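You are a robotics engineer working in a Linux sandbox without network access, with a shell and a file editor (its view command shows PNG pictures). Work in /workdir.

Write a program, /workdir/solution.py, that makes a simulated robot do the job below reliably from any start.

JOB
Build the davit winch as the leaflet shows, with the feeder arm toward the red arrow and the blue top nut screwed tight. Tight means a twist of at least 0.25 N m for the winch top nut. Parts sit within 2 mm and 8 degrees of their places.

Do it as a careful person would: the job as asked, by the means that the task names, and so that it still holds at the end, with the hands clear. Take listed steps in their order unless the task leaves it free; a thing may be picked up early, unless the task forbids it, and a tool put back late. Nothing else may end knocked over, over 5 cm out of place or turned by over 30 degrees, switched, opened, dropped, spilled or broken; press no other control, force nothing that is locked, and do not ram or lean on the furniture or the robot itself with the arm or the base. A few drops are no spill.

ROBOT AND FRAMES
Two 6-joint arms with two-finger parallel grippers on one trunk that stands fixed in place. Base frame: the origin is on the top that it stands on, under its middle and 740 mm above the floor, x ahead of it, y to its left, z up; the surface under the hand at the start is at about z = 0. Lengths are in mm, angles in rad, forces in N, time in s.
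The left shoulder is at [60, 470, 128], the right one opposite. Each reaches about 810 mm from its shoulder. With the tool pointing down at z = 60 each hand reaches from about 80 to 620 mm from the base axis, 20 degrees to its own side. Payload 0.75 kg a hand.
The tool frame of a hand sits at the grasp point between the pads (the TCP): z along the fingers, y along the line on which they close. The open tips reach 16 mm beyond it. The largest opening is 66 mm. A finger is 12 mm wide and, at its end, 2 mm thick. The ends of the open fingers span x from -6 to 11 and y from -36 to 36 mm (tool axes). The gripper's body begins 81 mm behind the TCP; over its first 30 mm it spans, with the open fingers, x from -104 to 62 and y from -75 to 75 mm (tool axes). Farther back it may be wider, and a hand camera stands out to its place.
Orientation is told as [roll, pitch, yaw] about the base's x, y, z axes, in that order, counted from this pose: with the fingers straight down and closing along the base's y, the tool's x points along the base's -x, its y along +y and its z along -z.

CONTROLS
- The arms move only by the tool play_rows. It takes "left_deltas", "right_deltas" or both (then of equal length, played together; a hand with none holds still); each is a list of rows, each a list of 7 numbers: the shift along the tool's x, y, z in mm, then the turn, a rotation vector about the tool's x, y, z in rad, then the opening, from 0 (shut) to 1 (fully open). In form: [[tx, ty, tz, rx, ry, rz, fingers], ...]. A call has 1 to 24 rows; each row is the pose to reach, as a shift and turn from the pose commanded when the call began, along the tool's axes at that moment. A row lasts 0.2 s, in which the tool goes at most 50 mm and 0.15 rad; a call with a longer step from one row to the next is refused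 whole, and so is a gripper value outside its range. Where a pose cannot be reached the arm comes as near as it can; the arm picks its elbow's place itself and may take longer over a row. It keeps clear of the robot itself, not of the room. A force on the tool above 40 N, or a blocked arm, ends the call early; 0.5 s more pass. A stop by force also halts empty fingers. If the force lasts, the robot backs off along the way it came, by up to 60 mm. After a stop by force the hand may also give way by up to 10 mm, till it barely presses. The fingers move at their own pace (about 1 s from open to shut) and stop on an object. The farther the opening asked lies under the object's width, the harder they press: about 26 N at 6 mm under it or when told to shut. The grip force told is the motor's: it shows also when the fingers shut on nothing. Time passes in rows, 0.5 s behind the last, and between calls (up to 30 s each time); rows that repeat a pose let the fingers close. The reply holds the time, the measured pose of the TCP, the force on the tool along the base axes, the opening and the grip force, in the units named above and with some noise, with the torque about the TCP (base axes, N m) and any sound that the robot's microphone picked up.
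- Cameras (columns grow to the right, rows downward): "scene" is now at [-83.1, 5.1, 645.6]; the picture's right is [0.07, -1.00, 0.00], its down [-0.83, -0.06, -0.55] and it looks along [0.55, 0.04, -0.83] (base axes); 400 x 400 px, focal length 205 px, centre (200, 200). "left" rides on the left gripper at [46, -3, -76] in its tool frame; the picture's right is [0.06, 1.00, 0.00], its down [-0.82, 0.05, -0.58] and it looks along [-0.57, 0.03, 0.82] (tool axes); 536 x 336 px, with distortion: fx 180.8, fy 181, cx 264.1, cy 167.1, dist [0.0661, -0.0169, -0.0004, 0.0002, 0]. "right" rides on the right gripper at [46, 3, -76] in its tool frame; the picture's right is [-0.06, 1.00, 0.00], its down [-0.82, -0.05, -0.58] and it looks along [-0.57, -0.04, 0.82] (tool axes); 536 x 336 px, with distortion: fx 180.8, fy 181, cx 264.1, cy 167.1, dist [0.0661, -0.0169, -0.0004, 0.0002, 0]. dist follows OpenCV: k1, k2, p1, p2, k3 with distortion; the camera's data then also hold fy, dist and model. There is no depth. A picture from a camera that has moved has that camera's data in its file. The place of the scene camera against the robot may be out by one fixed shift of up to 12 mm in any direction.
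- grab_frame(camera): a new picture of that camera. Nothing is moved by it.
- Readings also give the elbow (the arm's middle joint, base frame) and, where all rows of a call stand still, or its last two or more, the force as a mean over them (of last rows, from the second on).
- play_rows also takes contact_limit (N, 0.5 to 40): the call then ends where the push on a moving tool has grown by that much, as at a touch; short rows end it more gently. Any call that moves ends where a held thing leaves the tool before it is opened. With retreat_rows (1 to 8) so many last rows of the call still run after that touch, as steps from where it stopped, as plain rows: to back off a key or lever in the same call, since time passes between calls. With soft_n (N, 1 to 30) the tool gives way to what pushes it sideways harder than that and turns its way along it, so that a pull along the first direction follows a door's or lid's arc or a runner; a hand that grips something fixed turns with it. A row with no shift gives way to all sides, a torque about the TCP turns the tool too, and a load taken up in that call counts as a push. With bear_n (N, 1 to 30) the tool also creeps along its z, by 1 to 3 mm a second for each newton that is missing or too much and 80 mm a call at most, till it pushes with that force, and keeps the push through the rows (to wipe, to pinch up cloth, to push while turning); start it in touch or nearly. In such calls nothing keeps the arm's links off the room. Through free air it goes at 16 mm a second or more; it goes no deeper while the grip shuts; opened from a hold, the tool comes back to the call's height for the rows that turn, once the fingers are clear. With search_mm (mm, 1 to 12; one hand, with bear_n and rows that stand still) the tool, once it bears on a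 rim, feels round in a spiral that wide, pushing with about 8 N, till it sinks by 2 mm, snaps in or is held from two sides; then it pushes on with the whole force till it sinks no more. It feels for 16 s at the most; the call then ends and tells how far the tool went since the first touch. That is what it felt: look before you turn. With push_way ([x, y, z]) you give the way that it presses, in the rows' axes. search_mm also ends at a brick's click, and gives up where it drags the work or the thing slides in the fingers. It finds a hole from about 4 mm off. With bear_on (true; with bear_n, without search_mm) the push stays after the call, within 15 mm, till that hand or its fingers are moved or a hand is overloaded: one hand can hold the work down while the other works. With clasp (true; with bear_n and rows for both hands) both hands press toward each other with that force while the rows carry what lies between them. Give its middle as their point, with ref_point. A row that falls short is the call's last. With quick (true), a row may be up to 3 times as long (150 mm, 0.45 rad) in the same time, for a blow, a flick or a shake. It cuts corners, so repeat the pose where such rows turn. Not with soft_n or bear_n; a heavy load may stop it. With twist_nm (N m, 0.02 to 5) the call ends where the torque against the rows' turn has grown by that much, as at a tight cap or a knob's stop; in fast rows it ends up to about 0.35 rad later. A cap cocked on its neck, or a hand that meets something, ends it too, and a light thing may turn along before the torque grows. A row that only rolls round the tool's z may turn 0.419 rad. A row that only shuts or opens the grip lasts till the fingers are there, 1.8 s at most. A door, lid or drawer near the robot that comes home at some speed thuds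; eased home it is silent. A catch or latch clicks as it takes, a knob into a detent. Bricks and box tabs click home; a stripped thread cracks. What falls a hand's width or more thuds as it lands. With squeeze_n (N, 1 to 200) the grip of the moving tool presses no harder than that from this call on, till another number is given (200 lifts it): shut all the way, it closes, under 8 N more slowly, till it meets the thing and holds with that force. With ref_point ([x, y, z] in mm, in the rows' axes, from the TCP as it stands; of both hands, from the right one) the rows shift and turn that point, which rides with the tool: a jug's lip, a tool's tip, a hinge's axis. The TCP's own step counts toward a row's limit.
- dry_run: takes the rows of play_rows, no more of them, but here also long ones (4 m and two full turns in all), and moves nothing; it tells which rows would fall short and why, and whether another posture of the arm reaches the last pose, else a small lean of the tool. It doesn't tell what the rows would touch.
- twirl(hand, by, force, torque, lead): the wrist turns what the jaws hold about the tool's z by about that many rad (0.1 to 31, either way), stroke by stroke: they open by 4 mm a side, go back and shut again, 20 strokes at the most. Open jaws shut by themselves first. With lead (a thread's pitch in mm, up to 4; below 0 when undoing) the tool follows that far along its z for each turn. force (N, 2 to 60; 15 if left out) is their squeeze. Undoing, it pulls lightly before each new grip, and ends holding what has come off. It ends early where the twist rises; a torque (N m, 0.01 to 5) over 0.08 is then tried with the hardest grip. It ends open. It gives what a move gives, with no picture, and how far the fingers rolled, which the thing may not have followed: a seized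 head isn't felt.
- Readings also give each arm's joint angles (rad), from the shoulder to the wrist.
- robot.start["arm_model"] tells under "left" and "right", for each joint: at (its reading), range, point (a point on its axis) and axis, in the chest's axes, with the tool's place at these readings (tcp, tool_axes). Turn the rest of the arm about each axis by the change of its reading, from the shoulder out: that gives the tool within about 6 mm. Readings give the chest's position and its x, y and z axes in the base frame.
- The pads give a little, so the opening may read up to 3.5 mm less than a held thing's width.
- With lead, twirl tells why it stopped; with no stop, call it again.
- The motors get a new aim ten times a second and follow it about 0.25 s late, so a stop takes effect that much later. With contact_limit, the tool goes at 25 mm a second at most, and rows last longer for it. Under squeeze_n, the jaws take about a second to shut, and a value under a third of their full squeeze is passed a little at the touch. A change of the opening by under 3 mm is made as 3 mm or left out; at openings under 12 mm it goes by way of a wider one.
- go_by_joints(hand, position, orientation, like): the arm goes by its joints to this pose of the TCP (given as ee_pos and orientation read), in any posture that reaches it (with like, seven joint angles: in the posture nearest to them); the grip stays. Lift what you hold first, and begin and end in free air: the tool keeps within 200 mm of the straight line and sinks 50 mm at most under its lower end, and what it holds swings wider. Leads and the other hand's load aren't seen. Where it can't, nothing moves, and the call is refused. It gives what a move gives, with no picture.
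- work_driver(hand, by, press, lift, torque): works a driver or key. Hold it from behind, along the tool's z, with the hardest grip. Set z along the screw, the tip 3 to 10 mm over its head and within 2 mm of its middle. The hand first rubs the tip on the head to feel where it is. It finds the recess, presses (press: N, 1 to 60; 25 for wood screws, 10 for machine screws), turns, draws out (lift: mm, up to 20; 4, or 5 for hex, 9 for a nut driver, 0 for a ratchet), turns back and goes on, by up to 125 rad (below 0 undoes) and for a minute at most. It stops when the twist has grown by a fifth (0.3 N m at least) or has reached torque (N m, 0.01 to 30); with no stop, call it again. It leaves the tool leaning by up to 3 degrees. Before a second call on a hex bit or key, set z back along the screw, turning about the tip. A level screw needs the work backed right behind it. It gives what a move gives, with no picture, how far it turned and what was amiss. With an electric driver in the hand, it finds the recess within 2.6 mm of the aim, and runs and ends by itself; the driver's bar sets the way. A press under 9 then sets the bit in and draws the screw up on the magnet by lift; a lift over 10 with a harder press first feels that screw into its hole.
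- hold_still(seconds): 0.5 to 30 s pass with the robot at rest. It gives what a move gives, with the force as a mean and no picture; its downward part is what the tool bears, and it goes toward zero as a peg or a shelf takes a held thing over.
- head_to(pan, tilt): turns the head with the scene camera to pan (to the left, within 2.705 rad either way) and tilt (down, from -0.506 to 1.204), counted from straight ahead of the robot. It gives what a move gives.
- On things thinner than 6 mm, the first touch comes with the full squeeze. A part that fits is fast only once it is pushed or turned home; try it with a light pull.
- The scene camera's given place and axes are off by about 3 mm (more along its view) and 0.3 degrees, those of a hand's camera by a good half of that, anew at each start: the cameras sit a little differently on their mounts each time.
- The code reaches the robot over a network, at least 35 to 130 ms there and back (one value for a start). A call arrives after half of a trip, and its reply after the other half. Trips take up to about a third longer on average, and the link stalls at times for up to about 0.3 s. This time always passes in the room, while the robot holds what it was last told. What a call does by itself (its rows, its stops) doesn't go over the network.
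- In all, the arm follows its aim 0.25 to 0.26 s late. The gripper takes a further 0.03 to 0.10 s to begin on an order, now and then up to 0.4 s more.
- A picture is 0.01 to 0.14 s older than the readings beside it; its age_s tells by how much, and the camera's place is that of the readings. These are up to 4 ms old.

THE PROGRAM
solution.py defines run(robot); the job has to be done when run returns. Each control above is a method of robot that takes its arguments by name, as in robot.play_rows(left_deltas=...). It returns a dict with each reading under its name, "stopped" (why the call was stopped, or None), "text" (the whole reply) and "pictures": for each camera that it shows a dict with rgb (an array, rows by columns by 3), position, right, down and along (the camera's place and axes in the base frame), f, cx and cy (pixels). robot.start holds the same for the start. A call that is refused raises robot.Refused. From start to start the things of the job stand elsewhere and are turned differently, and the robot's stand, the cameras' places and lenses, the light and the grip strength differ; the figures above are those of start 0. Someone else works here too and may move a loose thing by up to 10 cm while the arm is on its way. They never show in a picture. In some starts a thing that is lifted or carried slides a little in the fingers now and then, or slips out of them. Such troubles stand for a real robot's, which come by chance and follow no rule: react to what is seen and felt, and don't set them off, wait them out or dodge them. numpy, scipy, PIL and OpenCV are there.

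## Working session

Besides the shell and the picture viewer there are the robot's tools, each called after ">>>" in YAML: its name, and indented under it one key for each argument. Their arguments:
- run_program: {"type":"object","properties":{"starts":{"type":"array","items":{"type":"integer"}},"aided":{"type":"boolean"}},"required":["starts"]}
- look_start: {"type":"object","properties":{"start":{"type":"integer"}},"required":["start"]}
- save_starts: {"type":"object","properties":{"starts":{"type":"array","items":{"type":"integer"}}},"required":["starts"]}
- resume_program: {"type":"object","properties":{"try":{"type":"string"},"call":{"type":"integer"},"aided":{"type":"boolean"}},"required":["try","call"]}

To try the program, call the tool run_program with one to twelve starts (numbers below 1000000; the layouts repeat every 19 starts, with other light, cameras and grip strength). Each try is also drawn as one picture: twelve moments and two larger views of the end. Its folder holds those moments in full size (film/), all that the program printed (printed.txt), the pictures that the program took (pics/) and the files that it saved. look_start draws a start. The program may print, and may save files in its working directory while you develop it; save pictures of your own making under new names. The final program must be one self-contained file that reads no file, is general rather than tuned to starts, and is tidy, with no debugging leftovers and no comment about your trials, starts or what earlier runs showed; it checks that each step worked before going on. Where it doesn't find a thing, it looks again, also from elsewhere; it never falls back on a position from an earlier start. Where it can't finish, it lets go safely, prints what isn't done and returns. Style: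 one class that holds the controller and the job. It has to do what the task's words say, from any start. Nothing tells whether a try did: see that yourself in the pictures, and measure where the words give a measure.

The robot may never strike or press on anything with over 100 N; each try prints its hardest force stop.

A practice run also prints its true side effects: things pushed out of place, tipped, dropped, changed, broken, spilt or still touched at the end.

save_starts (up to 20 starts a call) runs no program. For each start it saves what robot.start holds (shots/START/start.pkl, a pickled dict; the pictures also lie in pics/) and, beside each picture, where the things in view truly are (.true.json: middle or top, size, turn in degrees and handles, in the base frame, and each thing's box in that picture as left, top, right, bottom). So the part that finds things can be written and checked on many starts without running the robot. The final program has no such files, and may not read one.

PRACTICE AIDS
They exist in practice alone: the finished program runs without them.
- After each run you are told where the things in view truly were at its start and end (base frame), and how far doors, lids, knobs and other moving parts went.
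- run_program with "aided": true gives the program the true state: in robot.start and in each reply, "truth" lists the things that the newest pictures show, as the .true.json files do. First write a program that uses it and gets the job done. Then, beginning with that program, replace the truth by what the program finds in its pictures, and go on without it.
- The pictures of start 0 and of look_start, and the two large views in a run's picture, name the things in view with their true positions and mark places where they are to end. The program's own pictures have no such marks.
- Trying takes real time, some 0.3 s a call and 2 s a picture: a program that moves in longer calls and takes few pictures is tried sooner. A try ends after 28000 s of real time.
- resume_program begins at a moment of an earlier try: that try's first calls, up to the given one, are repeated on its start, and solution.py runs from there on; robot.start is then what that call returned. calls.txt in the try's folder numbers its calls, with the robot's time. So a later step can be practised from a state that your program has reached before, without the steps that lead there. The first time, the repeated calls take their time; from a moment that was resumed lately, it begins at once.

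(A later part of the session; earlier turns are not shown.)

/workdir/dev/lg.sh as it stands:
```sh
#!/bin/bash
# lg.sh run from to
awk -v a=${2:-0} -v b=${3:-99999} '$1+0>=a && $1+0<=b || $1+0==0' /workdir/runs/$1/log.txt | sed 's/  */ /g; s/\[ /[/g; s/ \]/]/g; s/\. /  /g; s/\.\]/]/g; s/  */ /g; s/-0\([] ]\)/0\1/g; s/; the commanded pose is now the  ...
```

```bash
cd /workdir; cat src/h_job.py
```

```text
    # ------------------------------------------------------------ handling parts

    def plan(self, part, step):
        """The next leg of the part's way. It ends at the part's seat or, without gates, on the mat for another hold."""
        form, room, seat = part.form, self.room(part), self.pedestal @ step.seat
        here = hold_costs(room, self.arms, form, part.place, 20, 12)
        there = hold_costs(room, self.arms, form, seat, step.gates[0] - seat[2, 3], 5)
        best = best_leg(form, self.arms, here, there, seat, step.gates)
        if best.cost > here.min() + there.min() + 6 and not form.holder:
            for spot in self.free_spots(room, form):
                for turn in np.arange(0, TURN, TURN / 4) if form.period == TURN else [0]:
                    place = upright(spot, yaw_of(part.place) + turn)
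                    between = hold_costs(room, self.arms, form, place, 20, 12)
                    leg = best_leg(form, self.arms, here, between, place, ())
                    leg.cost += best_leg(form, self.arms, between, there, seat, step.gates).cost + 5
                    best = min(best, leg, key=lambda option: option.cost)
        best.part = part
        return best

    def free_spots(self, room, form):
        """Some places on the mat, well apart, where such a part can be set down and both hands may get at it."""
        cells = [cell for cell in self.mat_cells(25, 40) if norm(cell[:2] - MAST[:2]) > 190
                 and clearance(room, cell[None] + 3 * UP, floor=False) > min(39, form.radius + 20)]
        spots = []
        for cell in sorted(cells, key=lambda cell: sum((norm(cell - arm.shoulder) - 480) ** 2 for arm in self.arms)):
            if all(norm(cell - spot) > 60 for spot in spots):
                spots.append(cell)
        return spots[:8]

    def reach_for(self, leg, part):
        """Brings the open fingers down on either side of the part, looking at it on the way."""
        arm, form = leg.arm, part.form

        def grasp(rise):
            return shifted(grasp_pose(form, part.place, leg.hold, leg.tilt), rise * UP)

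        arm.opening = min(66.0, leg.hold.width + 14)
        self.travel(arm, grasp(form.height - form.level + 40))
        view = self.look(arm)
        self.sight_pedestal(arm, view)
        if not self.spot_again(arm, view, part, 20):
            raise Setback('it is not where it was')
        rises, short = [form.height - form.level + 8, 4, 0], 0
        for _ in range(10):
            rise = rises.pop(0)
            moved = self.nudge(arm, grasp(rise), PADS)
            self.follow_part(arm, part)
            x, y, z = (apply(self.tool(arm), PADS) - apply(grasp(0), PADS)) @ rot(2, yaw_of(part.place) + leg.hold.yaw)
            short = short + 1 if z > rise + 3.5 else 0
            if not moved or short > 2:
                raise Setback('the fingers are blocked')
            if not rises:
                rises = [5, 0] if abs(x) > 1.8 or abs(y) > 3 or z < -2.2 else [-0.3] if z > 1.3 else []
                if not rises:
                    return
        raise Setback('the fingers do not get to it')

    def pick(self, leg, part):
        arm = leg.arm
        self.use(arm)
        self.reach_for(leg, part)
        # The closing fingers centre the part between them and turn it till it lies flush.
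        tool = self.tool(arm)
        across = math.atan2(-tool[0, 1], tool[1, 1])
        arm.grip = inverse(tool) @ upright(part.place[:3, 3], across - leg.hold.yaw)
        arm.grip[1, 3] = (inverse(grasp_pose(part.form, part.place, leg.hold, leg.tilt)) @ part.place)[1, 3]
        arm.illusion = np.eye(4)
        self.set_gap(arm, 0)
        if abs(arm.gap - leg.hold.width + 1.5) > 3.5:
            raise Setback('the fingers missed it')
        arm.held = part
        self.holders += holder_of(part)
        sunk, part.holder = sunk_depth(part.holder), []
        self.straight(arm, shifted(self.tool(arm), (sunk + 15) * UP))
        self.watch(arm, fresh=True)

    def carrying(self, arm, goal, level):
        """The tool's pose at which the held part is upright over its goal, with its bottom at this level."""
        return shifted(goal, (level - goal[2, 3]) * UP) @ inverse(arm.grip)

    def level(self, arm):
        return (self.tool(arm) @ arm.grip)[2, 3]

    def lower(self, arm, goal, level, free=False):
        """Brings the held part to this level over its goal; free says that it touches nothing on the way."""
        self.nudge(arm, self.carrying(arm, goal, level), arm.grip[:3, 3], free)
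        self.check_hold(arm)

    def feel(self, arm):
        """Lets the robot feel round for the way down."""
        self.play(arm, [arm.command] * 3, bear_n=5, push_way=list(map(float, -arm.command[2, :3])), search_mm=3)

    def pass_gate(self, arm, goal, gate, free):
        """Brings the held part past the level from which it is guided."""
        for _ in range(4):
            for above in (10, 5.5, 2):
                if self.level(arm) > gate + above + 1.5:
                    self.lower(arm, goal, gate + above, free)
                    self.watch(arm)
            self.lower(arm, goal, gate - 5)
            if self.level(arm) > gate - 2:
                self.watch(arm)
                self.feel(arm)
            self.watch(arm)
            if self.level(arm) < gate - 2:
                return
            self.straight(arm, self.carrying(arm, goal, gate + 10), learn=False)
            self.watch(arm)
        raise Setback('it does not go in')

    def press_home(self, arm, goal, free):
        """Lowers the held part onto its seat; where it sticks, it is turned to and fro."""
        seat = goal[2, 3]
        if self.level(arm) > seat + 12:
            self.lower(arm, goal, seat + 6, free)
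            self.watch(arm)
        for beyond_seat in (2, 5):
            self.lower(arm, goal, seat - beyond_seat)
            if self.level(arm) < seat + 1:
                break
        self.watch(arm)
        for turn in (0.06, -0.06, 0.15, -0.15, 0.0):
            if self.level(arm) > seat + 2.2:
                self.lower(arm, goal @ pose(rot(2, turn)), seat - 4)
                self.watch(arm)
        if self.level(arm) > seat + 2.5:
            raise Setback('it sticks above its seat')

    def put(self, arm, goal, gates):
        """Sets the held part down at its goal and lets go of it."""
        part = arm.held
        self.travel(arm, self.carrying(arm, goal, max([goal[2, 3], *gates]) + 25))
        self.watch(arm)
        for gate in gates:
            if self.level(arm) > gate - 2:
                self.pass_gate(arm, goal, gate, gate == gates[0])
        self.press_home(arm, goal, not gates)
        self.relax(arm)
        self.set_gap(arm, arm.gap + (7.5 if gates else 14))
        arm.held, part.place = None, goal
        self.rise(arm, 25)

    def put_back(self, arm):
        """Returns the held part to where it was taken from."""
        part = arm.held
        home, holder = part.place, part.form.holder
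        self.watch(arm)
        if norm((self.tool(arm) @ arm.grip - self.pedestal)[:2, 3]) < 10 and self.level(arm) < POST_TOP + 15:
            self.straight(arm, shifted(self.tool(arm), (POST_TOP + 25 - self.level(arm)) * UP), learn=False)
        self.put(arm, home, [home[2, 3] + sunk_depth(holder)] if holder else [])
        part.holder = holder
        self.holders = [row for row in self.holders if row not in holder_of(part)]

    # ------------------------------------------------------------ the top nut

    def over_nut(self, yaw, level):
        """The tool's pose on the post's axis, with the fingertips 5 mm over this level."""
        return pose(tool_axes(yaw, 0), self.pedestal[:3, 3] + (level + 20.5) * UP)

    def plan_strokes(self, level):
        """The arm that is to turn the nut, the hand's yaw at which a stroke begins, and a stroke's angle."""
        room, options = self.room(), []
        for arm in self.arms:
            natural = math.atan2(*(self.pedestal[:3, 3] - arm.shoulder)[1::-1])
            turns = np.linspace(2.2, -2.2, 23)
            tools = [self.over_nut(natural + turn, level) for turn in turns]
            free = [strain(room, arm, tool) < math.inf and clearance(room, apply(tool, HAND_BODY)) > 12 for tool in tools]
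            options += [(strain(room, arm, tools[11]) - 2 * (turns[i] - turns[j]), arm, natural + turns[i], turns[i] - turns[j])
                        for i in range(23) for j in range(i + 4, 23) if all(free[i:j + 1])]
        if not options:
            raise Setback('no hand can turn it')
        return min(options, key=lambda option: option[0])[1:]

    def roll(self, arm, angle, down, pace, **options):
        """Turns the hand about its own axis while it goes down. False if the robot stopped it."""
        start, count = arm.command, math.ceil(abs(angle) / pace)
        poses = [start @ pose(rot(2, angle * share), down * share * UP) for share in np.arange(1, count + 1) / count]
        size = int(2.9 / pace)
        return all(self.play(arm, poses[first:first + size], **options) for first in range(0, count, size))

    def twist(self, arm):
        """The torque against a clockwise turn of the hand."""
        return -arm.read[:3, 2] @ self.reply[arm.name + '_ft_torque']

    def pull_tight(self, arm, idle):
        """Turns on by small steps. True once the nut bears well over the twist that is asked."""
        twists = []
        for _ in range(12):
            self.play(arm, [arm.command @ pose(rot(2, 0.06))] * 3)
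            twists.append(self.twist(arm) - idle)
            if twists[-1] > THREAD.tight + 0.09:
                return True
        return sorted(twists)[-2] > THREAD.tight + 0.03

    def tighten(self, nut):
        """Screws the nut down in strokes, and pulls it tight."""
        level, idle = nut.place[2, 3], 0.08
        arm, yaw, stroke = self.plan_strokes(level)
        self.use(arm)
        arm.opening = 2 * nut.form.radius + 14
        self.travel(arm, self.over_nut(yaw, level + 25))
        for count in range(int(45 / stroke)):
            for _ in range(4):
                self.sight_pedestal(arm, self.look(arm))
                goal = self.over_nut(yaw, level)
                if norm((self.tool(arm) - goal)[:3, 3]) < 1.3:
                    break
                self.nudge(arm, goal, np.zeros(3))
            self.set_gap(arm, 0)
            if abs(arm.gap - 2 * nut.form.radius + 2.5) > 4:
                raise Setback('the fingers missed it')
            first = arm.q[5]
            ran = self.roll(arm, stroke, THREAD.pitch * stroke / TURN + (count == 0), 0.25, twist_nm=0.15)
            level = max(THREAD.end, level - THREAD.pitch * (arm.q[5] - first) / TURN)
            tight = not (ran and self.twist(arm) < 0.2) and self.pull_tight(arm, idle)
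            self.set_gap(arm, 2 * nut.form.radius + 14)
            if tight:
                self.rise(arm, 25)
                nut.place = shifted(nut.place, (THREAD.end - nut.place[2, 3]) * UP)
                return
            self.roll(arm, first - arm.q[5], -2, 0.41)
        raise Setback('it does not get tight')

    # ------------------------------------------------------------ the job

    def prepare(self):
        self.find_bench()
        self.calibrate(self.arms[0], 4)
        self.calibrate(self.arms[1], 1)
        self.survey([step.kind for step in STEPS])

    def look_again(self, around, lost):
        """Sets aside what is known of the lost part and of those near a point, and looks for them anew."""
        doubtful = [part for part in self.loose if part is lost or norm(part.place[:2, 3] - around[:2]) < 60]
        self.loose = [part for part in self.loose if not any(part is one for one in doubtful)]
        self.holders = [row for row in self.holders if all(norm(row[:2] - part.place[:2, 3]) > 5 for part in doubtful)]
        self.survey([part.kind for part in doubtful], around)

    def let_go(self, arm):
        if arm.opening == 0:
            self.set_gap(arm, arm.gap + 10)
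        arm.held = None
        self.rise(arm, 30)

    def recover(self, leg, part):
        """Gets the hand free after a setback and finds out where the part is. True if it has come to its seat."""
        arm = leg.arm
        if self.holds(arm):
            try:
                self.put_back(arm)
                return False
            except Setback:
                if self.holds(arm):
                    raise
        around = apply(self.tool(arm), PADS) * (1, 1, 0) if arm.held else part.place[:3, 3] * (1, 1, 0)
        self.let_go(arm)
        if leg.gates and norm((around - leg.goal[:3, 3])[:2]) < 25 and self.is_seated(arm, part, leg.goal):
            return True
        self.look_again(around, part)
        return False

    def next_leg(self, step):
        """The best move for any loose part of the step's kind."""
        for _ in range(2):
            if not any(part.kind == step.kind for part in self.loose):
                self.survey([step.kind])
        legs = [self.plan(part, step) for part in self.loose if part.kind == step.kind]
        if not any(leg.cost < math.inf for leg in legs):
            raise Setback('no hold is found' if legs else 'it is not found')
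        return min(legs, key=lambda leg: leg.cost)

    def fit(self, step):
        """Brings one part to its seat, beginning anew after a setback."""
        for _ in range(7):
            leg = self.next_leg(step)
            part = leg.part
            try:
                self.pick(leg, part)
                self.put(leg.arm, leg.goal, leg.gates)
                done = bool(leg.gates) and self.confirm(leg.arm, part)
            except Setback as setback:
                print(f'{step.kind}: {setback}')
                done = self.recover(leg, part)
            if done:
                part.place = leg.goal
                self.loose = [other for other in self.loose if other is not part]
                self.fitted.append(part)
                return
        raise Setback('it could not be fitted')

    def confirm(self, arm, part):
        """Checks that the part has stayed at its seat: it shows there, or else at least nowhere on the mat."""
        if self.is_seated(arm, part, part.place):
            return True
        count = len(self.loose)
        self.survey([part.kind], part.place[:3, 3])
        if len(self.loose) == count:
            return True
        self.loose = [other for other in self.loose if other is not part]
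        return False

    def leave(self):
        """Lets go and takes both hands away."""
        for arm in self.arms:
            try:
                if arm.opening == 0:
                    self.let_go(arm)
                if self.leaflet is not None:
                    self.park(arm)
            except Setback as setback:
                print(f'The {arm.name} hand could not be parked: {setback}')

    def build(self):
        undone = [f'fit the {step.kind}' for step in STEPS] + ['tighten the top nut']
        try:
            self.prepare()
            for step in STEPS:
                self.fit(step)
                undone.pop(0)
            self.tighten(self.fitted[-1])
            print('The winch is built and its top nut is tight.')
        except Setback as setback:
            print(f'Stopped ({setback}). Not done: {", ".join(undone)}.')
        self.leave()


def run(robot):
    Winch(robot).build()
```

>>> run_program:
  starts: [0,1,2,3,4,5,6,8,11,14]

```text
start 0: the program ran to its end; ended at 982 s after 691 calls; force stops 0; side effects: none; picture: runs/019_start0/film.png
truly, at the start (base frame, mm): gear axle middle [339.0, -120.0, 25.0], turned 45.0 degrees; large winch gear middle [297.0, -163.0, 14.0], turned 45.0 degrees; small winch gear middle [251.0, -209.0, 14.0], turned 45.0 degrees; gear axle middle [297.0, -78.0, 25.0], turned 45.0 degrees; large winch gear middle [255.0, -120.0, 14.0], turned 45.0 degrees; small winch gear middle [209.0, -166.0, 14.0], turned 45.0 degrees; thrust ring middle [233.0, -28.0, 13.0], turned 45.0 degrees; roller bearing middle [177.0, -85.0, 17.0], turned 45.0 degrees; bearing spacer middle [124.0, -138.0, 14.0], turned 45.0 degrees; roller bearing middle [124.0, -32.0, 17.0],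 turned 45.0 degrees; winch drum middle [453.0, 240.0, 49.0], turned 45.0 degrees; black tailing jaw middle [544.0, 106.0, 16.0], turned 45.0 degrees; grey tailing jaw middle [619.0, 180.0, 16.0], turned 45.0 degrees; line feeder arm middle [590.0, 300.0, 30.0], turned 45.0 degrees; winch spindle middle [182.0, 30.0, 58.0], turned 45.0 degrees; winch top nut middle [679.0, 240.0, 16.0], turned 45.0 degrees
truly, at the end (base frame, mm): winch drum middle [357.0, 75.0, 78.0], turned 21.0 degrees; black tailing jaw middle [357.0, 74.0, 125.0], turned 31.0 degrees; grey tailing jaw middle [357.0, 75.0, 138.0], turned -10.0 degrees; line feeder arm middle [367.0, 84.0, 137.0], turned 43.0 degrees; winch spindle middle [357.0, 75.0, 125.0], turned 61.0 degrees; winch top nut middle [357.0, 74.0, 160.0], turned -50.0 degrees; winch leaflet middle [197.0, 266.0, 133.0], turned 43.0 degrees
The winch is built and its top nut is tight.
691 982.4 END wall 5092

start 1: the program ran to its end; ended at 1124 s after 800 calls; force stops 0; side effects: none; picture: runs/019_start1/film.png
truly, at the start (base frame, mm): gear axle middle [339.0, -120.0, 25.0], turned 45.0 degrees; large winch gear middle [297.0, -163.0, 14.0], turned 45.0 degrees; small winch gear middle [251.0, -209.0, 14.0], turned 45.0 degrees; gear axle middle [297.0, -78.0, 25.0], turned 45.0 degrees; large winch gear middle [255.0, -120.0, 14.0], turned 45.0 degrees; small winch gear middle [209.0, -166.0, 14.0], turned 45.0 degrees; thrust ring middle [233.0, -28.0, 13.0], turned 45.0 degrees; roller bearing middle [177.0, -85.0, 17.0], turned 45.0 degrees; bearing spacer middle [124.0, -138.0, 14.0], turned 45.0 degrees; roller bearing middle [124.0, -32.0, 17.0], turned 45.0 degrees; winch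 drum middle [453.0, 240.0, 49.0], turned 45.0 degrees; black tailing jaw middle [544.0, 106.0, 16.0], turned 45.0 degrees; grey tailing jaw middle [619.0, 180.0, 16.0], turned 45.0 degrees; line feeder arm middle [590.0, 300.0, 30.0], turned 45.0 degrees; winch spindle middle [182.0, 30.0, 58.0], turned 45.0 degrees; winch top nut middle [679.0, 240.0, 16.0], turned 45.0 degrees
truly, at the end (base frame, mm): gear axle middle [480.0, 171.0, 13.0], turned -137.0 degrees; winch drum middle [357.0, 75.0, 78.0], turned 22.0 degrees; black tailing jaw middle [357.0, 74.0, 125.0], turned 19.0 degrees; grey tailing jaw middle [357.0, 74.0, 138.0], turned 10.0 degrees; line feeder arm middle [367.0, 84.0, 137.0], turned 44.0 degrees; winch spindle middle [356.0, 75.0, 125.0], turned 68.0 degrees; winch top nut middle [357.0, 74.0, 160.0], turned -87.0 degrees; winch leaflet middle [154.0, 250.0, 133.0], turned 44.0 degrees
truly, parts that move: blue mailer front wall turns from 90 (shut) to 0 (open) degrees: 0 at the start, 0 to 0 on the way, 0 at the end
large gear: it is not where it was
top nut: the fingers do not get to it
The winch is built and its top nut is tight.
800 1124.3 END wall 5619

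start 2: the program ran to its end; ended at 1057 s after 745 calls; force stops 0; side effects: none; picture: runs/019_start2/film.png
truly, at the start (base frame, mm): gear axle middle [339.0, -120.0, 25.0], turned 45.0 degrees; large winch gear middle [297.0, -163.0, 14.0], turned 45.0 degrees; small winch gear middle [251.0, -209.0, 14.0], turned 45.0 degrees; gear axle middle [297.0, -78.0, 25.0], turned 45.0 degrees; large winch gear middle [255.0, -120.0, 14.0], turned 45.0 degrees; thrust ring middle [233.0, -28.0, 13.0], turned 45.0 degrees; roller bearing middle [177.0, -85.0, 17.0], turned 45.0 degrees; bearing spacer middle [124.0, -138.0, 14.0], turned 45.0 degrees; roller bearing middle [124.0, -32.0, 17.0], turned 45.0 degrees; winch drum middle [453.0, 240.0, 49.0], turned 45.0 degrees; black tailing jaw middle [544.0, 106.0, 16.0], turned 45.0 degrees; grey tailing jaw middle [619.0, 180.0, 16.0], turned 45.0 degrees; line feeder arm middle [590.0, 300.0, 30.0], turned 45.0 degrees; winch spindle middle [182.0, 30.0, 58.0], turned 45.0 degrees; winch top nut middle [679.0, 240.0, 16.0], turned 45.0 degrees; winch pedestal middle [357.0, 74.0, 85.0], turned 45.0 degrees
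truly, at the end (base frame, mm): winch drum middle [357.0, 73.0, 78.0], turned 9.0 degrees; black tailing jaw middle [357.0, 74.0, 125.0], turned 20.0 degrees; grey tailing jaw middle [357.0, 74.0, 138.0], turned 29.0 degrees; line feeder arm middle [367.0, 84.0, 137.0], turned 44.0 degrees; winch spindle middle [357.0, 74.0, 125.0], turned 62.0 degrees; winch top nut middle [357.0, 74.0, 160.0], turned 31.0 degrees; winch leaflet middle [151.0, 248.0, 133.0], turned 42.0 degrees
truly, parts that move: blue mailer front wall turns from 90 (shut) to 0 (open) degrees: 0 at the start, 0 to 0 on the way, 0 at the end
drum: it is not where it was
grey jaw: it slipped out of the fingers
The winch is built and its top nut is tight.
745 1057.4 END wall 5657

start 3: the program ran to its end; ended at 1066 s after 788 calls; force stops 0; side effects: none; picture: runs/019_start3/film.png
truly, at the start (base frame, mm): gear axle middle [339.0, -120.0, 25.0], turned 45.0 degrees; large winch gear middle [297.0, -163.0, 14.0], turned 45.0 degrees; large winch gear middle [255.0, -120.0, 14.0], turned 45.0 degrees; thrust ring middle [233.0, -28.0, 13.0], turned 45.0 degrees; roller bearing middle [177.0, -85.0, 17.0], turned 45.0 degrees; bearing spacer middle [124.0, -138.0, 14.0], turned 45.0 degrees; roller bearing middle [124.0, -32.0, 17.0], turned 45.0 degrees; winch drum middle [453.0, 240.0, 49.0], turned 45.0 degrees; black tailing jaw middle [544.0, 106.0, 16.0], turned 45.0 degrees; grey tailing jaw middle [619.0, 180.0, 16.0], turned 45.0 degrees; line feeder arm middle [590.0, 300.0, 30.0], turned 45.0 degrees; winch spindle middle [182.0, 30.0, 58.0], turned 45.0 degrees; winch top nut middle [679.0, 240.0, 16.0], turned 45.0 degrees; winch pedestal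 middle [357.0, 74.0, 85.0], turned 45.0 degrees; winch leaflet middle [144.0, 246.0, 133.0], turned 47.0 degrees; winch kit board middle [375.0, 57.0, 22.0], turned 45.0 degrees
truly, at the end (base frame, mm): winch drum middle [357.0, 73.0, 78.0], turned 19.0 degrees; black tailing jaw middle [357.0, 74.0, 125.0], turned 30.0 degrees; grey tailing jaw middle [357.0, 74.0, 138.0], turned 9.0 degrees; line feeder arm middle [367.0, 84.0, 137.0], turned 44.0 degrees; winch spindle middle [357.0, 74.0, 125.0], turned 61.0 degrees; winch top nut middle [357.0, 74.0, 160.0], turned -144.0 degrees; winch leaflet middle [144.0, 246.0, 133.0], turned 47.0 degrees
truly, parts that move: blue mailer front wall turns from 90 (shut) to 0 (open) degrees: 0 at the start, 0 to 0 on the way, 0 at the end
drum: it is not where it was
feeder arm: the fingers do not get to it
The winch is built and its top nut is tight.
788 1066.5 END wall 5289

start 4: the program ran to its end; ended at 942 s after 671 calls; force stops 0; side effects: none; picture: runs/019_start4/film.png
truly, at the start (base frame, mm): gear axle middle [339.0, -120.0, 25.0], turned 45.0 degrees; large winch gear middle [297.0, -163.0, 14.0], turned 45.0 degrees; small winch gear middle [251.0, -209.0, 14.0], turned 45.0 degrees; gear axle middle [297.0, -78.0, 25.0], turned 45.0 degrees; large winch gear middle [255.0, -120.0, 14.0], turned 45.0 degrees; small winch gear middle [209.0, -166.0, 14.0], turned 45.0 degrees; thrust ring middle [233.0, -28.0, 13.0], turned 45.0 degrees; roller bearing middle [177.0, -85.0, 17.0], turned 45.0 degrees; bearing spacer middle [124.0, -138.0, 14.0], turned 45.0 degrees; roller bearing middle [124.0, -32.0, 17.0], turned 45.0 degrees; winch drum middle [453.0, 240.0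, 49.0], turned 45.0 degrees; black tailing jaw middle [544.0, 106.0, 16.0], turned 45.0 degrees; grey tailing jaw middle [619.0, 180.0, 16.0], turned 45.0 degrees; line feeder arm middle [590.0, 300.0, 30.0], turned 45.0 degrees; winch spindle middle [182.0, 30.0, 58.0], turned 45.0 degrees; winch top nut middle [679.0, 240.0, 16.0], turned 45.0 degrees
truly, at the end (base frame, mm): winch drum middle [358.0, 73.0, 78.0], turned 20.0 degrees; black tailing jaw middle [357.0, 74.0, 125.0], turned 30.0 degrees; grey tailing jaw middle [357.0, 74.0, 138.0], turned 10.0 degrees; line feeder arm middle [367.0, 84.0, 137.0], turned 44.0 degrees; winch spindle middle [357.0, 74.0, 125.0], turned 70.0 degrees; winch top nut middle [357.0, 74.0, 160.0], turned -14.0 degrees; winch leaflet middle [195.0, 279.0, 133.0], turned 39.0 degrees
The winch is built and its top nut is tight.
671 941.9 END wall 4906

start 5: the program ran to its end; ended at 1025 s after 724 calls; force stops 0; side effects: none; picture: runs/019_start5/film.png
truly, at the start (base frame, mm): gear axle middle [339.0, -120.0, 25.0], turned 45.0 degrees; large winch gear middle [297.0, -163.0, 14.0], turned 45.0 degrees; gear axle middle [297.0, -78.0, 25.0], turned 45.0 degrees; large winch gear middle [255.0, -120.0, 14.0], turned 45.0 degrees; thrust ring middle [233.0, -28.0, 13.0], turned 45.0 degrees; roller bearing middle [177.0, -85.0, 17.0], turned 45.0 degrees; bearing spacer middle [124.0, -138.0, 14.0], turned 45.0 degrees; roller bearing middle [124.0, -32.0, 17.0], turned 45.0 degrees; winch drum middle [453.0, 240.0, 49.0], turned 45.0 degrees; black tailing jaw middle [544.0, 106.0, 16.0], turned 45.0 degrees; grey tailing jaw middle [619.0, 180.0, 16.0], turned 45.0 degrees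; line feeder arm middle [590.0, 300.0, 30.0], turned 45.0 degrees; winch spindle middle [182.0, 30.0, 58.0], turned 45.0 degrees; winch top nut middle [679.0, 240.0, 16.0], turned 45.0 degrees; winch pedestal middle [357.0, 74.0, 85.0], turned 45.0 degrees; winch leaflet middle [169.0, 272.0, 133.0], turned 41.0 degrees
truly, at the end (base frame, mm): winch drum middle [357.0, 75.0, 78.0], turned 20.0 degrees; black tailing jaw middle [357.0, 75.0, 125.0], turned 30.0 degrees; grey tailing jaw middle [357.0, 75.0, 138.0], turned 10.0 degrees; line feeder arm middle [367.0, 84.0, 137.0], turned 44.0 degrees; winch spindle middle [357.0, 75.0, 125.0], turned 70.0 degrees; winch top nut middle [357.0, 75.0, 160.0], turned -103.0 degrees; winch leaflet middle [169.0, 272.0, 133.0], turned 41.0 degrees
The winch is built and its top nut is tight.
724 1025.4 END wall 5738

start 6: the program ran to its end; ended at 264 s after 172 calls; force stops 0; side effects: none; picture: runs/019_start6/film.png
truly, at the start (base frame, mm): gear axle middle [339.0, -120.0, 25.0], turned 45.0 degrees; large winch gear middle [297.0, -163.0, 14.0], turned 45.0 degrees; small winch gear middle [251.0, -209.0, 14.0], turned 45.0 degrees; gear axle middle [297.0, -78.0, 25.0], turned 45.0 degrees; large winch gear middle [255.0, -120.0, 14.0], turned 45.0 degrees; small winch gear middle [209.0, -166.0, 14.0], turned 45.0 degrees; thrust ring middle [233.0, -28.0, 13.0], turned 45.0 degrees; roller bearing middle [177.0, -85.0, 17.0], turned 45.0 degrees; bearing spacer middle [124.0, -138.0, 14.0], turned 45.0 degrees; roller bearing middle [124.0, -32.0, 17.0], turned 45.0 degrees; winch drum middle [453.0, 240.0, 49.0], turned 45.0 degrees; black tailing jaw middle [544.0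, 106.0, 16.0], turned 45.0 degrees; grey tailing jaw middle [619.0, 180.0, 16.0], turned 45.0 degrees; line feeder arm middle [590.0, 300.0, 30.0], turned 45.0 degrees; winch spindle middle [182.0, 30.0, 58.0], turned 45.0 degrees; winch top nut middle [679.0, 240.0, 16.0], turned 45.0 degrees
truly, at the end (base frame, mm): large winch gear middle [297.0, -163.0, 14.0], turned 45.0 degrees; small winch gear middle [251.0, -208.0, 14.0], turned 45.0 degrees; large winch gear middle [255.0, -120.0, 14.0], turned 45.0 degrees; small winch gear middle [209.0, -166.0, 14.0], turned 45.0 degrees; thrust ring middle [233.0, -28.0, 13.0], turned 45.0 degrees; roller bearing middle [177.0, -85.0, 17.0], turned 45.0 degrees; bearing spacer middle [124.0, -138.0, 14.0], turned 45.0 degrees; roller bearing middle [124.0, -32.0, 17.0], turned 45.0 degrees; winch drum middle [453.0, 240.0, 49.0], turned 45.0 degrees; black tailing jaw middle [545.0, 106.0, 16.0], turned 45.0 degrees; grey tailing jaw middle [619.0, 180.0, 16.0], turned 45.0 degrees; line feeder arm middle [590.0, 300.0, 30.0], turned 45.0 degrees; winch spindle middle [182.0, 31.0, 58.0], turned 45.0 degrees; winch top nut middle [679.0, 240.0, 16.0], turned 45.0 degrees; winch leaflet middle [153.0, 252.0, 133.0], turned 47.0 degrees
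pawl: the part is not where it was
pawl: no free way
pawl: no free way
pawl: no free way
pawl: no free way
pawl: no free way
pawl: no free way
Stopped (it could not be fitted). Not done: fit the pawl, fit the pawl, fit the axle, fit the axle, fit the large gear, fit the large gear, fit the small gear, fit the small gear, fit the thrust ring, fit the bearing, fit the spacer, fit the bearing, fit the drum, fit the black jaw, fit the grey jaw, fit the feeder arm, fit the spindle, fit the top nut, tighten the top nut.
172 264.0 END wall 973

start 8: the program ran to its end; ended at 1007 s after 727 calls; force stops 0; side effects: none; picture: runs/019_start8/film.png
truly, at the start (base frame, mm): gear axle middle [339.0, -120.0, 25.0], turned 45.0 degrees; large winch gear middle [297.0, -163.0, 14.0], turned 45.0 degrees; large winch gear middle [255.0, -120.0, 14.0], turned 45.0 degrees; thrust ring middle [233.0, -28.0, 13.0], turned 45.0 degrees; roller bearing middle [177.0, -85.0, 17.0], turned 45.0 degrees; bearing spacer middle [124.0, -138.0, 14.0], turned 45.0 degrees; roller bearing middle [124.0, -32.0, 17.0], turned 45.0 degrees; winch drum middle [453.0, 240.0, 49.0], turned 45.0 degrees; black tailing jaw middle [544.0, 106.0, 16.0], turned 45.0 degrees; grey tailing jaw middle [619.0, 180.0, 16.0], turned 45.0 degrees; line feeder arm middle [590.0, 300.0, 30.0], turned 45.0 degrees; winch spindle middle [182.0, 30.0, 58.0], turned 45.0 degrees; winch top nut middle [679.0, 240.0, 16.0], turned 45.0 degrees
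truly, at the end (base frame, mm): winch drum middle [358.0, 75.0, 78.0], turned 17.0 degrees; black tailing jaw middle [358.0, 74.0, 125.0], turned 19.0 degrees; grey tailing jaw middle [358.0, 74.0, 138.0], turned 8.0 degrees; line feeder arm middle [368.0, 84.0, 137.0], turned 42.0 degrees; winch spindle middle [357.0, 74.0, 125.0], turned 62.0 degrees; winch top nut middle [357.0, 74.0, 160.0], turned 79.0 degrees; winch leaflet middle [156.0, 245.0, 133.0], turned 44.0 degrees
The winch is built and its top nut is tight.
727 1007.0 END wall 5291

start 11: the program ran to its end; ended at 942 s after 717 calls; force stops 0; side effects: none; picture: runs/019_start11/film.png
truly, at the start (base frame, mm): gear axle middle [339.0, -120.0, 25.0], turned 45.0 degrees; large winch gear middle [297.0, -163.0, 14.0], turned 45.0 degrees; small winch gear middle [251.0, -209.0, 14.0], turned 45.0 degrees; gear axle middle [297.0, -78.0, 25.0], turned 45.0 degrees; large winch gear middle [255.0, -120.0, 14.0], turned 45.0 degrees; thrust ring middle [233.0, -28.0, 13.0], turned 45.0 degrees; roller bearing middle [177.0, -85.0, 17.0], turned 45.0 degrees; bearing spacer middle [124.0, -138.0, 14.0], turned 45.0 degrees; roller bearing middle [124.0, -32.0, 17.0], turned 45.0 degrees; winch drum middle [453.0, 240.0, 49.0], turned 45.0 degrees; black tailing jaw middle [544.0, 106.0, 16.0], turned 45.0 degrees; grey tailing jaw middle [619.0, 180.0, 16.0], turned 45.0 degrees; line feeder arm middle [590.0, 300.0, 30.0], turned 45.0 degrees; winch spindle middle [182.0, 30.0, 58.0], turned 45.0 degrees; winch top nut middle [679.0, 240.0, 16.0], turned 45.0 degrees; winch pedestal middle [357.0, 74.0, 85.0], turned 45.0 degrees
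truly, at the end (base frame, mm): winch drum middle [357.0, 75.0, 78.0], turned 20.0 degrees; black tailing jaw middle [357.0, 74.0, 125.0], turned 40.0 degrees; grey tailing jaw middle [357.0, 74.0, 138.0], turned 29.0 degrees; line feeder arm middle [367.0, 84.0, 137.0], turned 43.0 degrees; winch spindle middle [357.0, 74.0, 125.0], turned 61.0 degrees; winch top nut middle [357.0, 74.0, 160.0], turned -86.0 degrees; winch leaflet middle [146.0, 251.0, 133.0], turned 48.0 degrees
The winch is built and its top nut is tight.
717 941.6 END wall 5059

start 14: the program ran to its end; ended at 1029 s after 751 calls; force stops 0; side effects: none; picture: runs/019_start14/film.png
truly, at the start (base frame, mm): gear axle middle [339.0, -120.0, 25.0], turned 45.0 degrees; large winch gear middle [297.0, -163.0, 14.0], turned 45.0 degrees; small winch gear middle [251.0, -209.0, 14.0], turned 45.0 degrees; gear axle middle [297.0, -78.0, 25.0], turned 45.0 degrees; large winch gear middle [255.0, -120.0, 14.0], turned 45.0 degrees; small winch gear middle [209.0, -166.0, 14.0], turned 45.0 degrees; thrust ring middle [233.0, -28.0, 13.0], turned 45.0 degrees; roller bearing middle [177.0, -85.0, 17.0], turned 45.0 degrees; bearing spacer middle [124.0, -138.0, 14.0], turned 45.0 degrees; roller bearing middle [124.0, -32.0, 17.0], turned 45.0 degrees; winch drum middle [453.0, 240.0, 49.0], turned 45.0 degrees; black tailing jaw middle [544.0, 106.0, 16.0], turned 45.0 degrees; grey tailing jaw middle [619.0, 180.0, 16.0], turned 45.0 degrees; line feeder arm middle [590.0, 300.0, 30.0], turned 45.0 degrees; winch spindle middle [182.0, 30.0, 58.0], turned 45.0 degrees; winch top nut middle [679.0, 240.0, 16.0], turned 45.0 degrees
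truly, at the end (base frame, mm): winch drum middle [357.0, 75.0, 78.0], turned 20.0 degrees; black tailing jaw middle [357.0, 74.0, 125.0], turned 30.0 degrees; grey tailing jaw middle [357.0, 74.0, 138.0], turned 10.0 degrees; line feeder arm middle [367.0, 84.0, 137.0], turned 44.0 degrees; winch spindle middle [357.0, 74.0, 125.0], turned 61.0 degrees; winch top nut middle [357.0, 74.0, 160.0], turned -45.0 degrees; winch leaflet middle [211.0, 290.0, 133.0], turned 40.0 degrees
drum: no free way
The winch is built and its top nut is tight.
751 1029.0 END wall 5135
```

View /workdir/runs/019_start1/film.png

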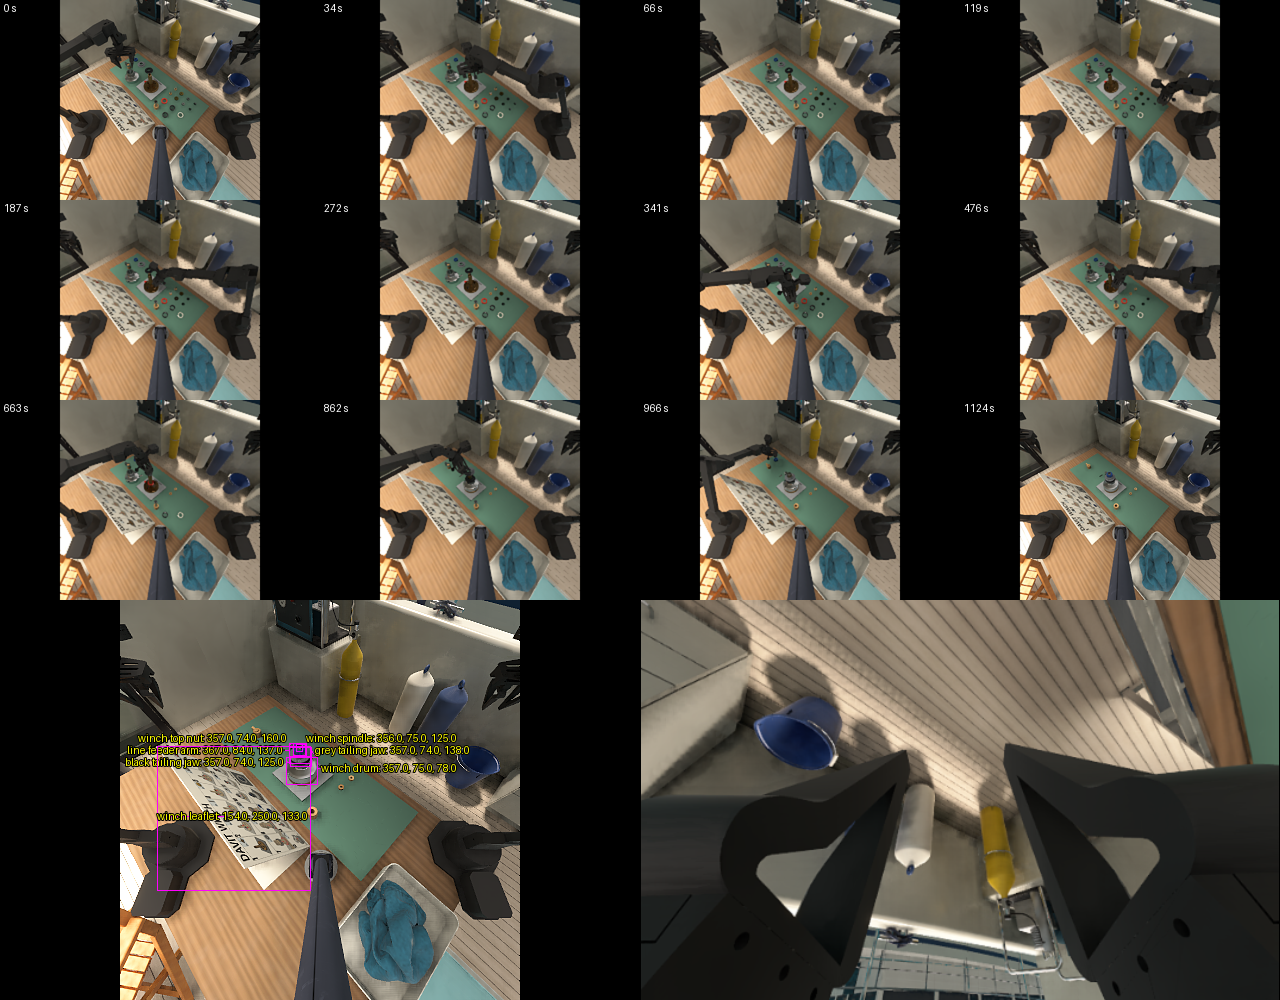

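```bash
cd /workdir; for s in 0 1 2 3 4 5 6 8 11 14; do echo "== $s"; grep -h "SETBACK\|UNSEEN\|TIGHT\|REFUSED\|TRACE\|RECOVERED\|regain" runs/019_start$s/log.txt | cut -c1-170; done
```

```text
== 0
   1    2    regain left [ 0.2 -0.5 -1.5] 
   3    6    regain right [ 0.6  0.4 -2.9] 
 346  546    regain left [ 0.1  0.1 -1.6] 
 425  658    regain right [ 0.  -0.3 -0.3] 
 687  974    regain left [0. 0. 0.] 
 688  976 TIGHT True [0.53] gap 37.8
== 1
   1    3    regain left [ 0.   0.  -1.5] 
   3    6    regain right [-0.1  0.2 -1.3] 
  98  188    regain right [ 0.1  0.  -0.1] 
 140  245 UNSEEN axle 0.18/4 [ 0.3  0.2 -0. ] ped 0.91/129 odd 0.6 d [-0.2 -0.  -0. ]
 142  248 UNSEEN axle 0.33/13 [-0.2 -0.3  0.9] ped 0.90/176 odd 1.0 d [ 0.  -0.5  0.2]
 144  252 UNSEEN axle 0.20/8 [ 0.   0.  -0.1] ped 0.93/181 odd 1.3 d [-0.3  0.5  0.4]
 222  404 SETBACK large gear it is not where it was
 227  410 RECOVERED False
 281  484    regain right [-0.1  0.   0. ] 
 704  982 SETBACK top nut the fingers do not get to it
 709  989 RECOVERED False
 796 1116    regain left [0. 0. 0.] 
 797 1118 TIGHT True [0.48] gap 38.2
== 2
   1    3    regain left [ 0.4 -0.4 -1.4] 
   3    7    regain right [ 0.1  0.  -1.3] 
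  57  152    regain right [-0.1  0.   0. ] 
 137  281    regain left [0.  0.1 0.1] 
 442  691    regain left [ 0.  -0.1  0.1] 
 451  702 SETBACK drum it is not where it was
 458  710 RECOVERED False
 548  805    regain left [-0.5  0.6 -4.3] 
 548  805 SETBACK grey jaw it slipped out of the fingers
 554  812 RECOVERED False
 741 1050    regain left [-0.1  0.   0. ] 
 742 1051 TIGHT True [0.44] gap 37.8
== 3
   1    3    regain left [ 0.3 -0.1 -1.3] 
   3    6    regain right [ 0.4 -0.1 -1.5] 
 219  364    regain right [0. 0. 0.] 
 468  672 SETBACK drum it is not where it was
 473  678 RECOVERED False
 608  818 SETBACK feeder arm the fingers do not get to it
 613  824 RECOVERED False
 784 1058    regain left [0. 0. 0.] 
 785 1060 TIGHT True [0.53] gap 38.2
== 4
   1    3    regain left [-0.1  0.3 -2.1] 
   3    6    regain right [ 0.3  0.3 -1.6] 
  84  182    regain right [ 0.   0.  -0.2] 
 145  274    regain right [ 0.   0.  -0.1] 
 666  932    regain left [ 0.   0.  -0.1] 
 668  935 TIGHT True [0.35 0.48] gap 37.8
== 5
   1    3    regain left [-0.2 -0.5 -2. ] 
   3    6    regain right [-0.5  0.  -1.7] 
  57  126    regain right [ 0.1  0.  -0.1] 
  86  178    regain right [-0.3 -0.3 -0.3] 
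  95  191    regain right [ 0.1  0.  -0.1] 
 124  249    regain left [ 0.  -0.1  0. ] 
 211  370    regain right [ 0.   0.1 -0.1] 
 400  627    regain right [ 0.2  0.4 -0.1] 
 612  868    regain left [ 0.1  0.1 -3.7] 
 720 1018    regain left [ 0.   0.  -0.1] 
 721 1019 TIGHT True [0.49] gap 37.7
== 6
   1    3    regain left [ 0.2 -0.4 -1.5] 
   3    6    regain right [ 0.3 -0.1 -1.1] 
  38  112 SETBACK pawl the part is not where it was
  43  120 RECOVERED False
  54  135 SETBACK pawl no free way
  64  147 RECOVERED False
  75  158 SETBACK pawl no free way
  85  169 RECOVERED False
  98  181 SETBACK pawl no free way
 108  193 RECOVERED False
 119  204 SETBACK pawl no free way
 129  215 RECOVERED False
 140  226 SETBACK pawl no free way
 150  238 RECOVERED False
 161  248 SETBACK pawl no free way
 171  260 RECOVERED False
== 8
   1    3    regain left [ 0.4  0.2 -2.1] 
   3    6    regain right [ 0.1  0.  -0.7] 
  55  119    regain right [ 0.1 -0.2  0.1] 
 141  239    regain left [0.  0.1 0. ] 
 539  765    regain left [ 0.   0.  -0.1] 
 719  994    regain left [0. 0. 0.] 
 724 1000 TIGHT True [0.21 0.25 0.33 0.37 0.43] gap 37.8
== 11
   1    2    regain left [ 0.4 -0.2 -2.3] 
   3    6    regain right [ 0.7 -0.1 -1. ] 
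  59  131    regain right [-0.1  0.1 -0.1] 
 713  934    regain left [0.  0.1 0.1] 
 714  935 TIGHT True [0.49] gap 37.7
== 14
   1    3    regain left [ 0.2 -0.5 -1.6] 
   3    6    regain right [-0.2  0.  -2.1] 
  53  131    regain right [-0.1  0.   0. ] 
 105  217    regain right [0.  0.2 0.1] 
 136  264    regain left [ 0.1  0.1 -0.1] 
 439  641 SETBACK drum no free way
 464  694 RECOVERED False
 747 1021    regain left [0. 0. 0.] 
 748 1022 TIGHT True [0.5] gap 37.7
```

```bash
cd /workdir; W=200 dev/lg.sh 019_start1 108 160
```

```text
 108 210 part 0.76/62 odd 0.7 at [290.5 -76.1] 0.0 moved [-1 1.4] arm [0.1 0.1 0.1] | ped none 1.00
 109 212 straight z 65.2 miss [0.3 0.6 -2.8] [0.2 0 -0.1] F [-2.2, 5.7, 1.7]
 109 212 nudge z 53.6 miss [0.3 0.7 -2.8] [0.2 0 -0.1]
 110 212 part 0.90/74 odd 0.6 at [290.7 -76.1] 0.0 moved [0.2 0] arm [-0.1 0 0] | ped none 1.00
 111 213 nudge z 33.0 miss [0.4 0.5 -0.6] [0.1 -0.1 0]
 112 213 part 0.82/67 odd 0.6 at [290.6 -76] 0.0 moved [-0.1 0.1] arm [-0.1 0.2 -0.5] | ped none 1.00
 113 215 nudge z 29.0 miss [0.5 1 -1.4] [0.3 0.2 0.4]
 114 215 part 0.82/65 odd 0.8 at [290.6 -75.9] 0.0 moved [0.1 0.1] arm [0 -0.1 0.2] | ped none 0.82
 115 217 gap 0 -> 6.7 20.8
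 116 218 straight z 62.2 miss [-0.8 0 -1.5] [0.2 0.3 -0.1] F [1.5, -1.8, -6.8]
 117 218 watch ['0.45/10', '0.55/12'] dgrip [0 0 0] [0 0 0] off [-72.2 -182.9 -5.5] [0.2 0.6 5.2] | ped none 1.00
 118 222 travel left [376 104 100] miss [1 1.9 -1]
 119 222 watch ['0.36/8', '0.80/16'] dgrip [-3.2 0.2 2.8] [-0.2 -11.3 0] off [2.2 -2.8 31.2] [-10.6 -4.1 0.1] | ped 0.87/145 odd 2.3 d [0.4 -1.4 -0.7]
 120 225 lower 55.2 -> 57.9 [5.7 7.4] [1.5 -1.7 1.8] F [-6 8 -1]
 121 225 watch ['0.65/13', '0.79/15'] dgrip [0 0 0] [0 0 0] off [5.2 7.8 21.4] [1.4 -1.7 1.8] | ped 0.94/143 odd 0.9 d [0.1 -0.1 -0.5]
 122 227 lower 50.7 -> 52.6 [5.7 4.9] [0.3 -0.5 0.6] F [-6 10 3]
 123 227 watch ['0.65/13', '0.84/16'] dgrip [0 0 0] [0 0 0] off [4.9 5.1 16.4] [0.3 -0.5 0.5] | ped 0.92/133 odd 0.5 d [-0.1 0.1 -0.2]
 124 228 lower 47.2 -> 49.7 [4.9 3] [-0.6 0.2 -0.8] F [-7 12 3]
 125 228 watch ['0.75/15', '0.79/15'] dgrip [0 0 0] [0 0 0] off [4.5 3 13.3] [-0.7 0.2 -0.8] | ped 0.91/126 odd 0.4 d [-0.1 0 -0.1]
 126 230 lower 40.2 -> 42.9 [3.5 2.6] [-0.7 1.3 -1] F [-7 12 2]
 127 230 watch ['0.67/8', '0.83/10'] dgrip [0 0 0] [0 0 0] off [2.8 2.7 6.9] [-0.8 1.4 -1.1] | ped 0.95/109 odd 1.0 d [-0.1 -0.2 -0.2]
 128 232 lower 34.0 -> 42.4 [4.5 -0.2] [-2.4 0.5 -1] F [2 7 18]
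 129 233 lower 31.0 -> 42.4 [4 -0.5] [-2.6 0.6 -1.3] F [4 2 18]
 130 233 watch ['0.38/5', '0.50/7'] dgrip [0 0 0] [0 0 0] off [3.5 -0.3 6.1] [-2.7 0.6 -1.3] | ped 0.94/118 odd 0.7 d [0.2 0.1 -0.1]
 131 236 lower 32.0 -> 40.4 [9.9 1.2] [-1.5 -1.3 1.4] F [-4 8 24]
 132 236 watch ['0.59/10', '0.73/11'] dgrip [0 0 0] [0 0 0] off [9.2 2.1 4.3] [-1.5 -1.3 4.9] | ped 0.87/107 odd 0.7 d [-0.1 -0.1 -0.3]
 133 238 lower 32.0 -> 40.4 [8.6 2.2] [-1.7 -2.2 0.7] F [4 1 11]
 134 238 watch ['0.56/9', '0.65/11'] dgrip [0 0 0] [0 0 0] off [8.3 2 4.3] [-1.9 -2.2 -2.7] | ped 0.95/110 odd 0.6 d [0.2 0 0]
 135 241 lower 32.0 -> 31.4 [3.2 8.8] [1.3 0.1 -0.2] F [1 2 10]
 136 241 watch ['0.30/3', '0.33/3'] dgrip [0 0 0] [0 0 0] off [1.1 9.5 -4.8] [1.2 0.2 8.4] | ped 0.97/83 odd 0.7 d [0 0.3 -0.2]
 138 243 gap 14.5 -> 14.6 0.1
 139 245 straight z 88.4 miss [0.1 -0.2 -1.8] [0 0 -0.2] F [2.4, -1.2, -6.1]
 140 245 UNSEEN axle 0.18/4 [0.3 0.2 0] ped 0.91/129 odd 0.6 d [-0.2 0 0]
 141 248 travel left [383 104 183] miss [-0.3 -1.2 -0.3]
 142 248 UNSEEN axle 0.33/13 [-0.2 -0.3 0.9] ped 0.90/176 odd 1.0 d [0 -0.5 0.2]
 143 252 travel left [351 138 175] miss [0.2 0.2 -0.9]
 144 252 UNSEEN axle 0.20/8 [0 0 -0.1] ped 0.93/181 odd 1.3 d [-0.3 0.5 0.4]
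 147 256 travel left [461 180 168] miss [-0.3 0.4 -0.5]
 148 256 left ped 0.93/113 odd 1.7 d [0 1 0.4]
 149 259 travel left [384 256 168] miss [-0.9 -0.4 -0.4]
 150 259 left ped 0.90/190 odd 1.5 d [0.2 0.6 0.4]
 151 263 travel left [382 -15 162] miss [-0.7 0.9 0.4]
 152 263 left ped none 1.00
 153 266 travel left [252 -34 168] miss [-0.1 0.7 -2.1]
 154 266 left ped 0.89/63 odd 0.7 d [-0.3 0 0.5]
 155 272 travel left [390 480 300] miss [1.2 -0.7 -0.1]
 156 277 travel right [196 9 163] miss [-1 0.6 0.4]
 157 277 right ped 0.92/55 odd 1.0 d [-0.6 -0.2 0.1]
 158 281 travel right [177 1 163] miss [0.8 -0.9 -0.4]
 159 281 right ped 0.94/95 odd 0.7 d [-0.5 0 -0.1]
 160 286 travel right [390 -480 300] miss [0.6 -1.9 0.3]
```

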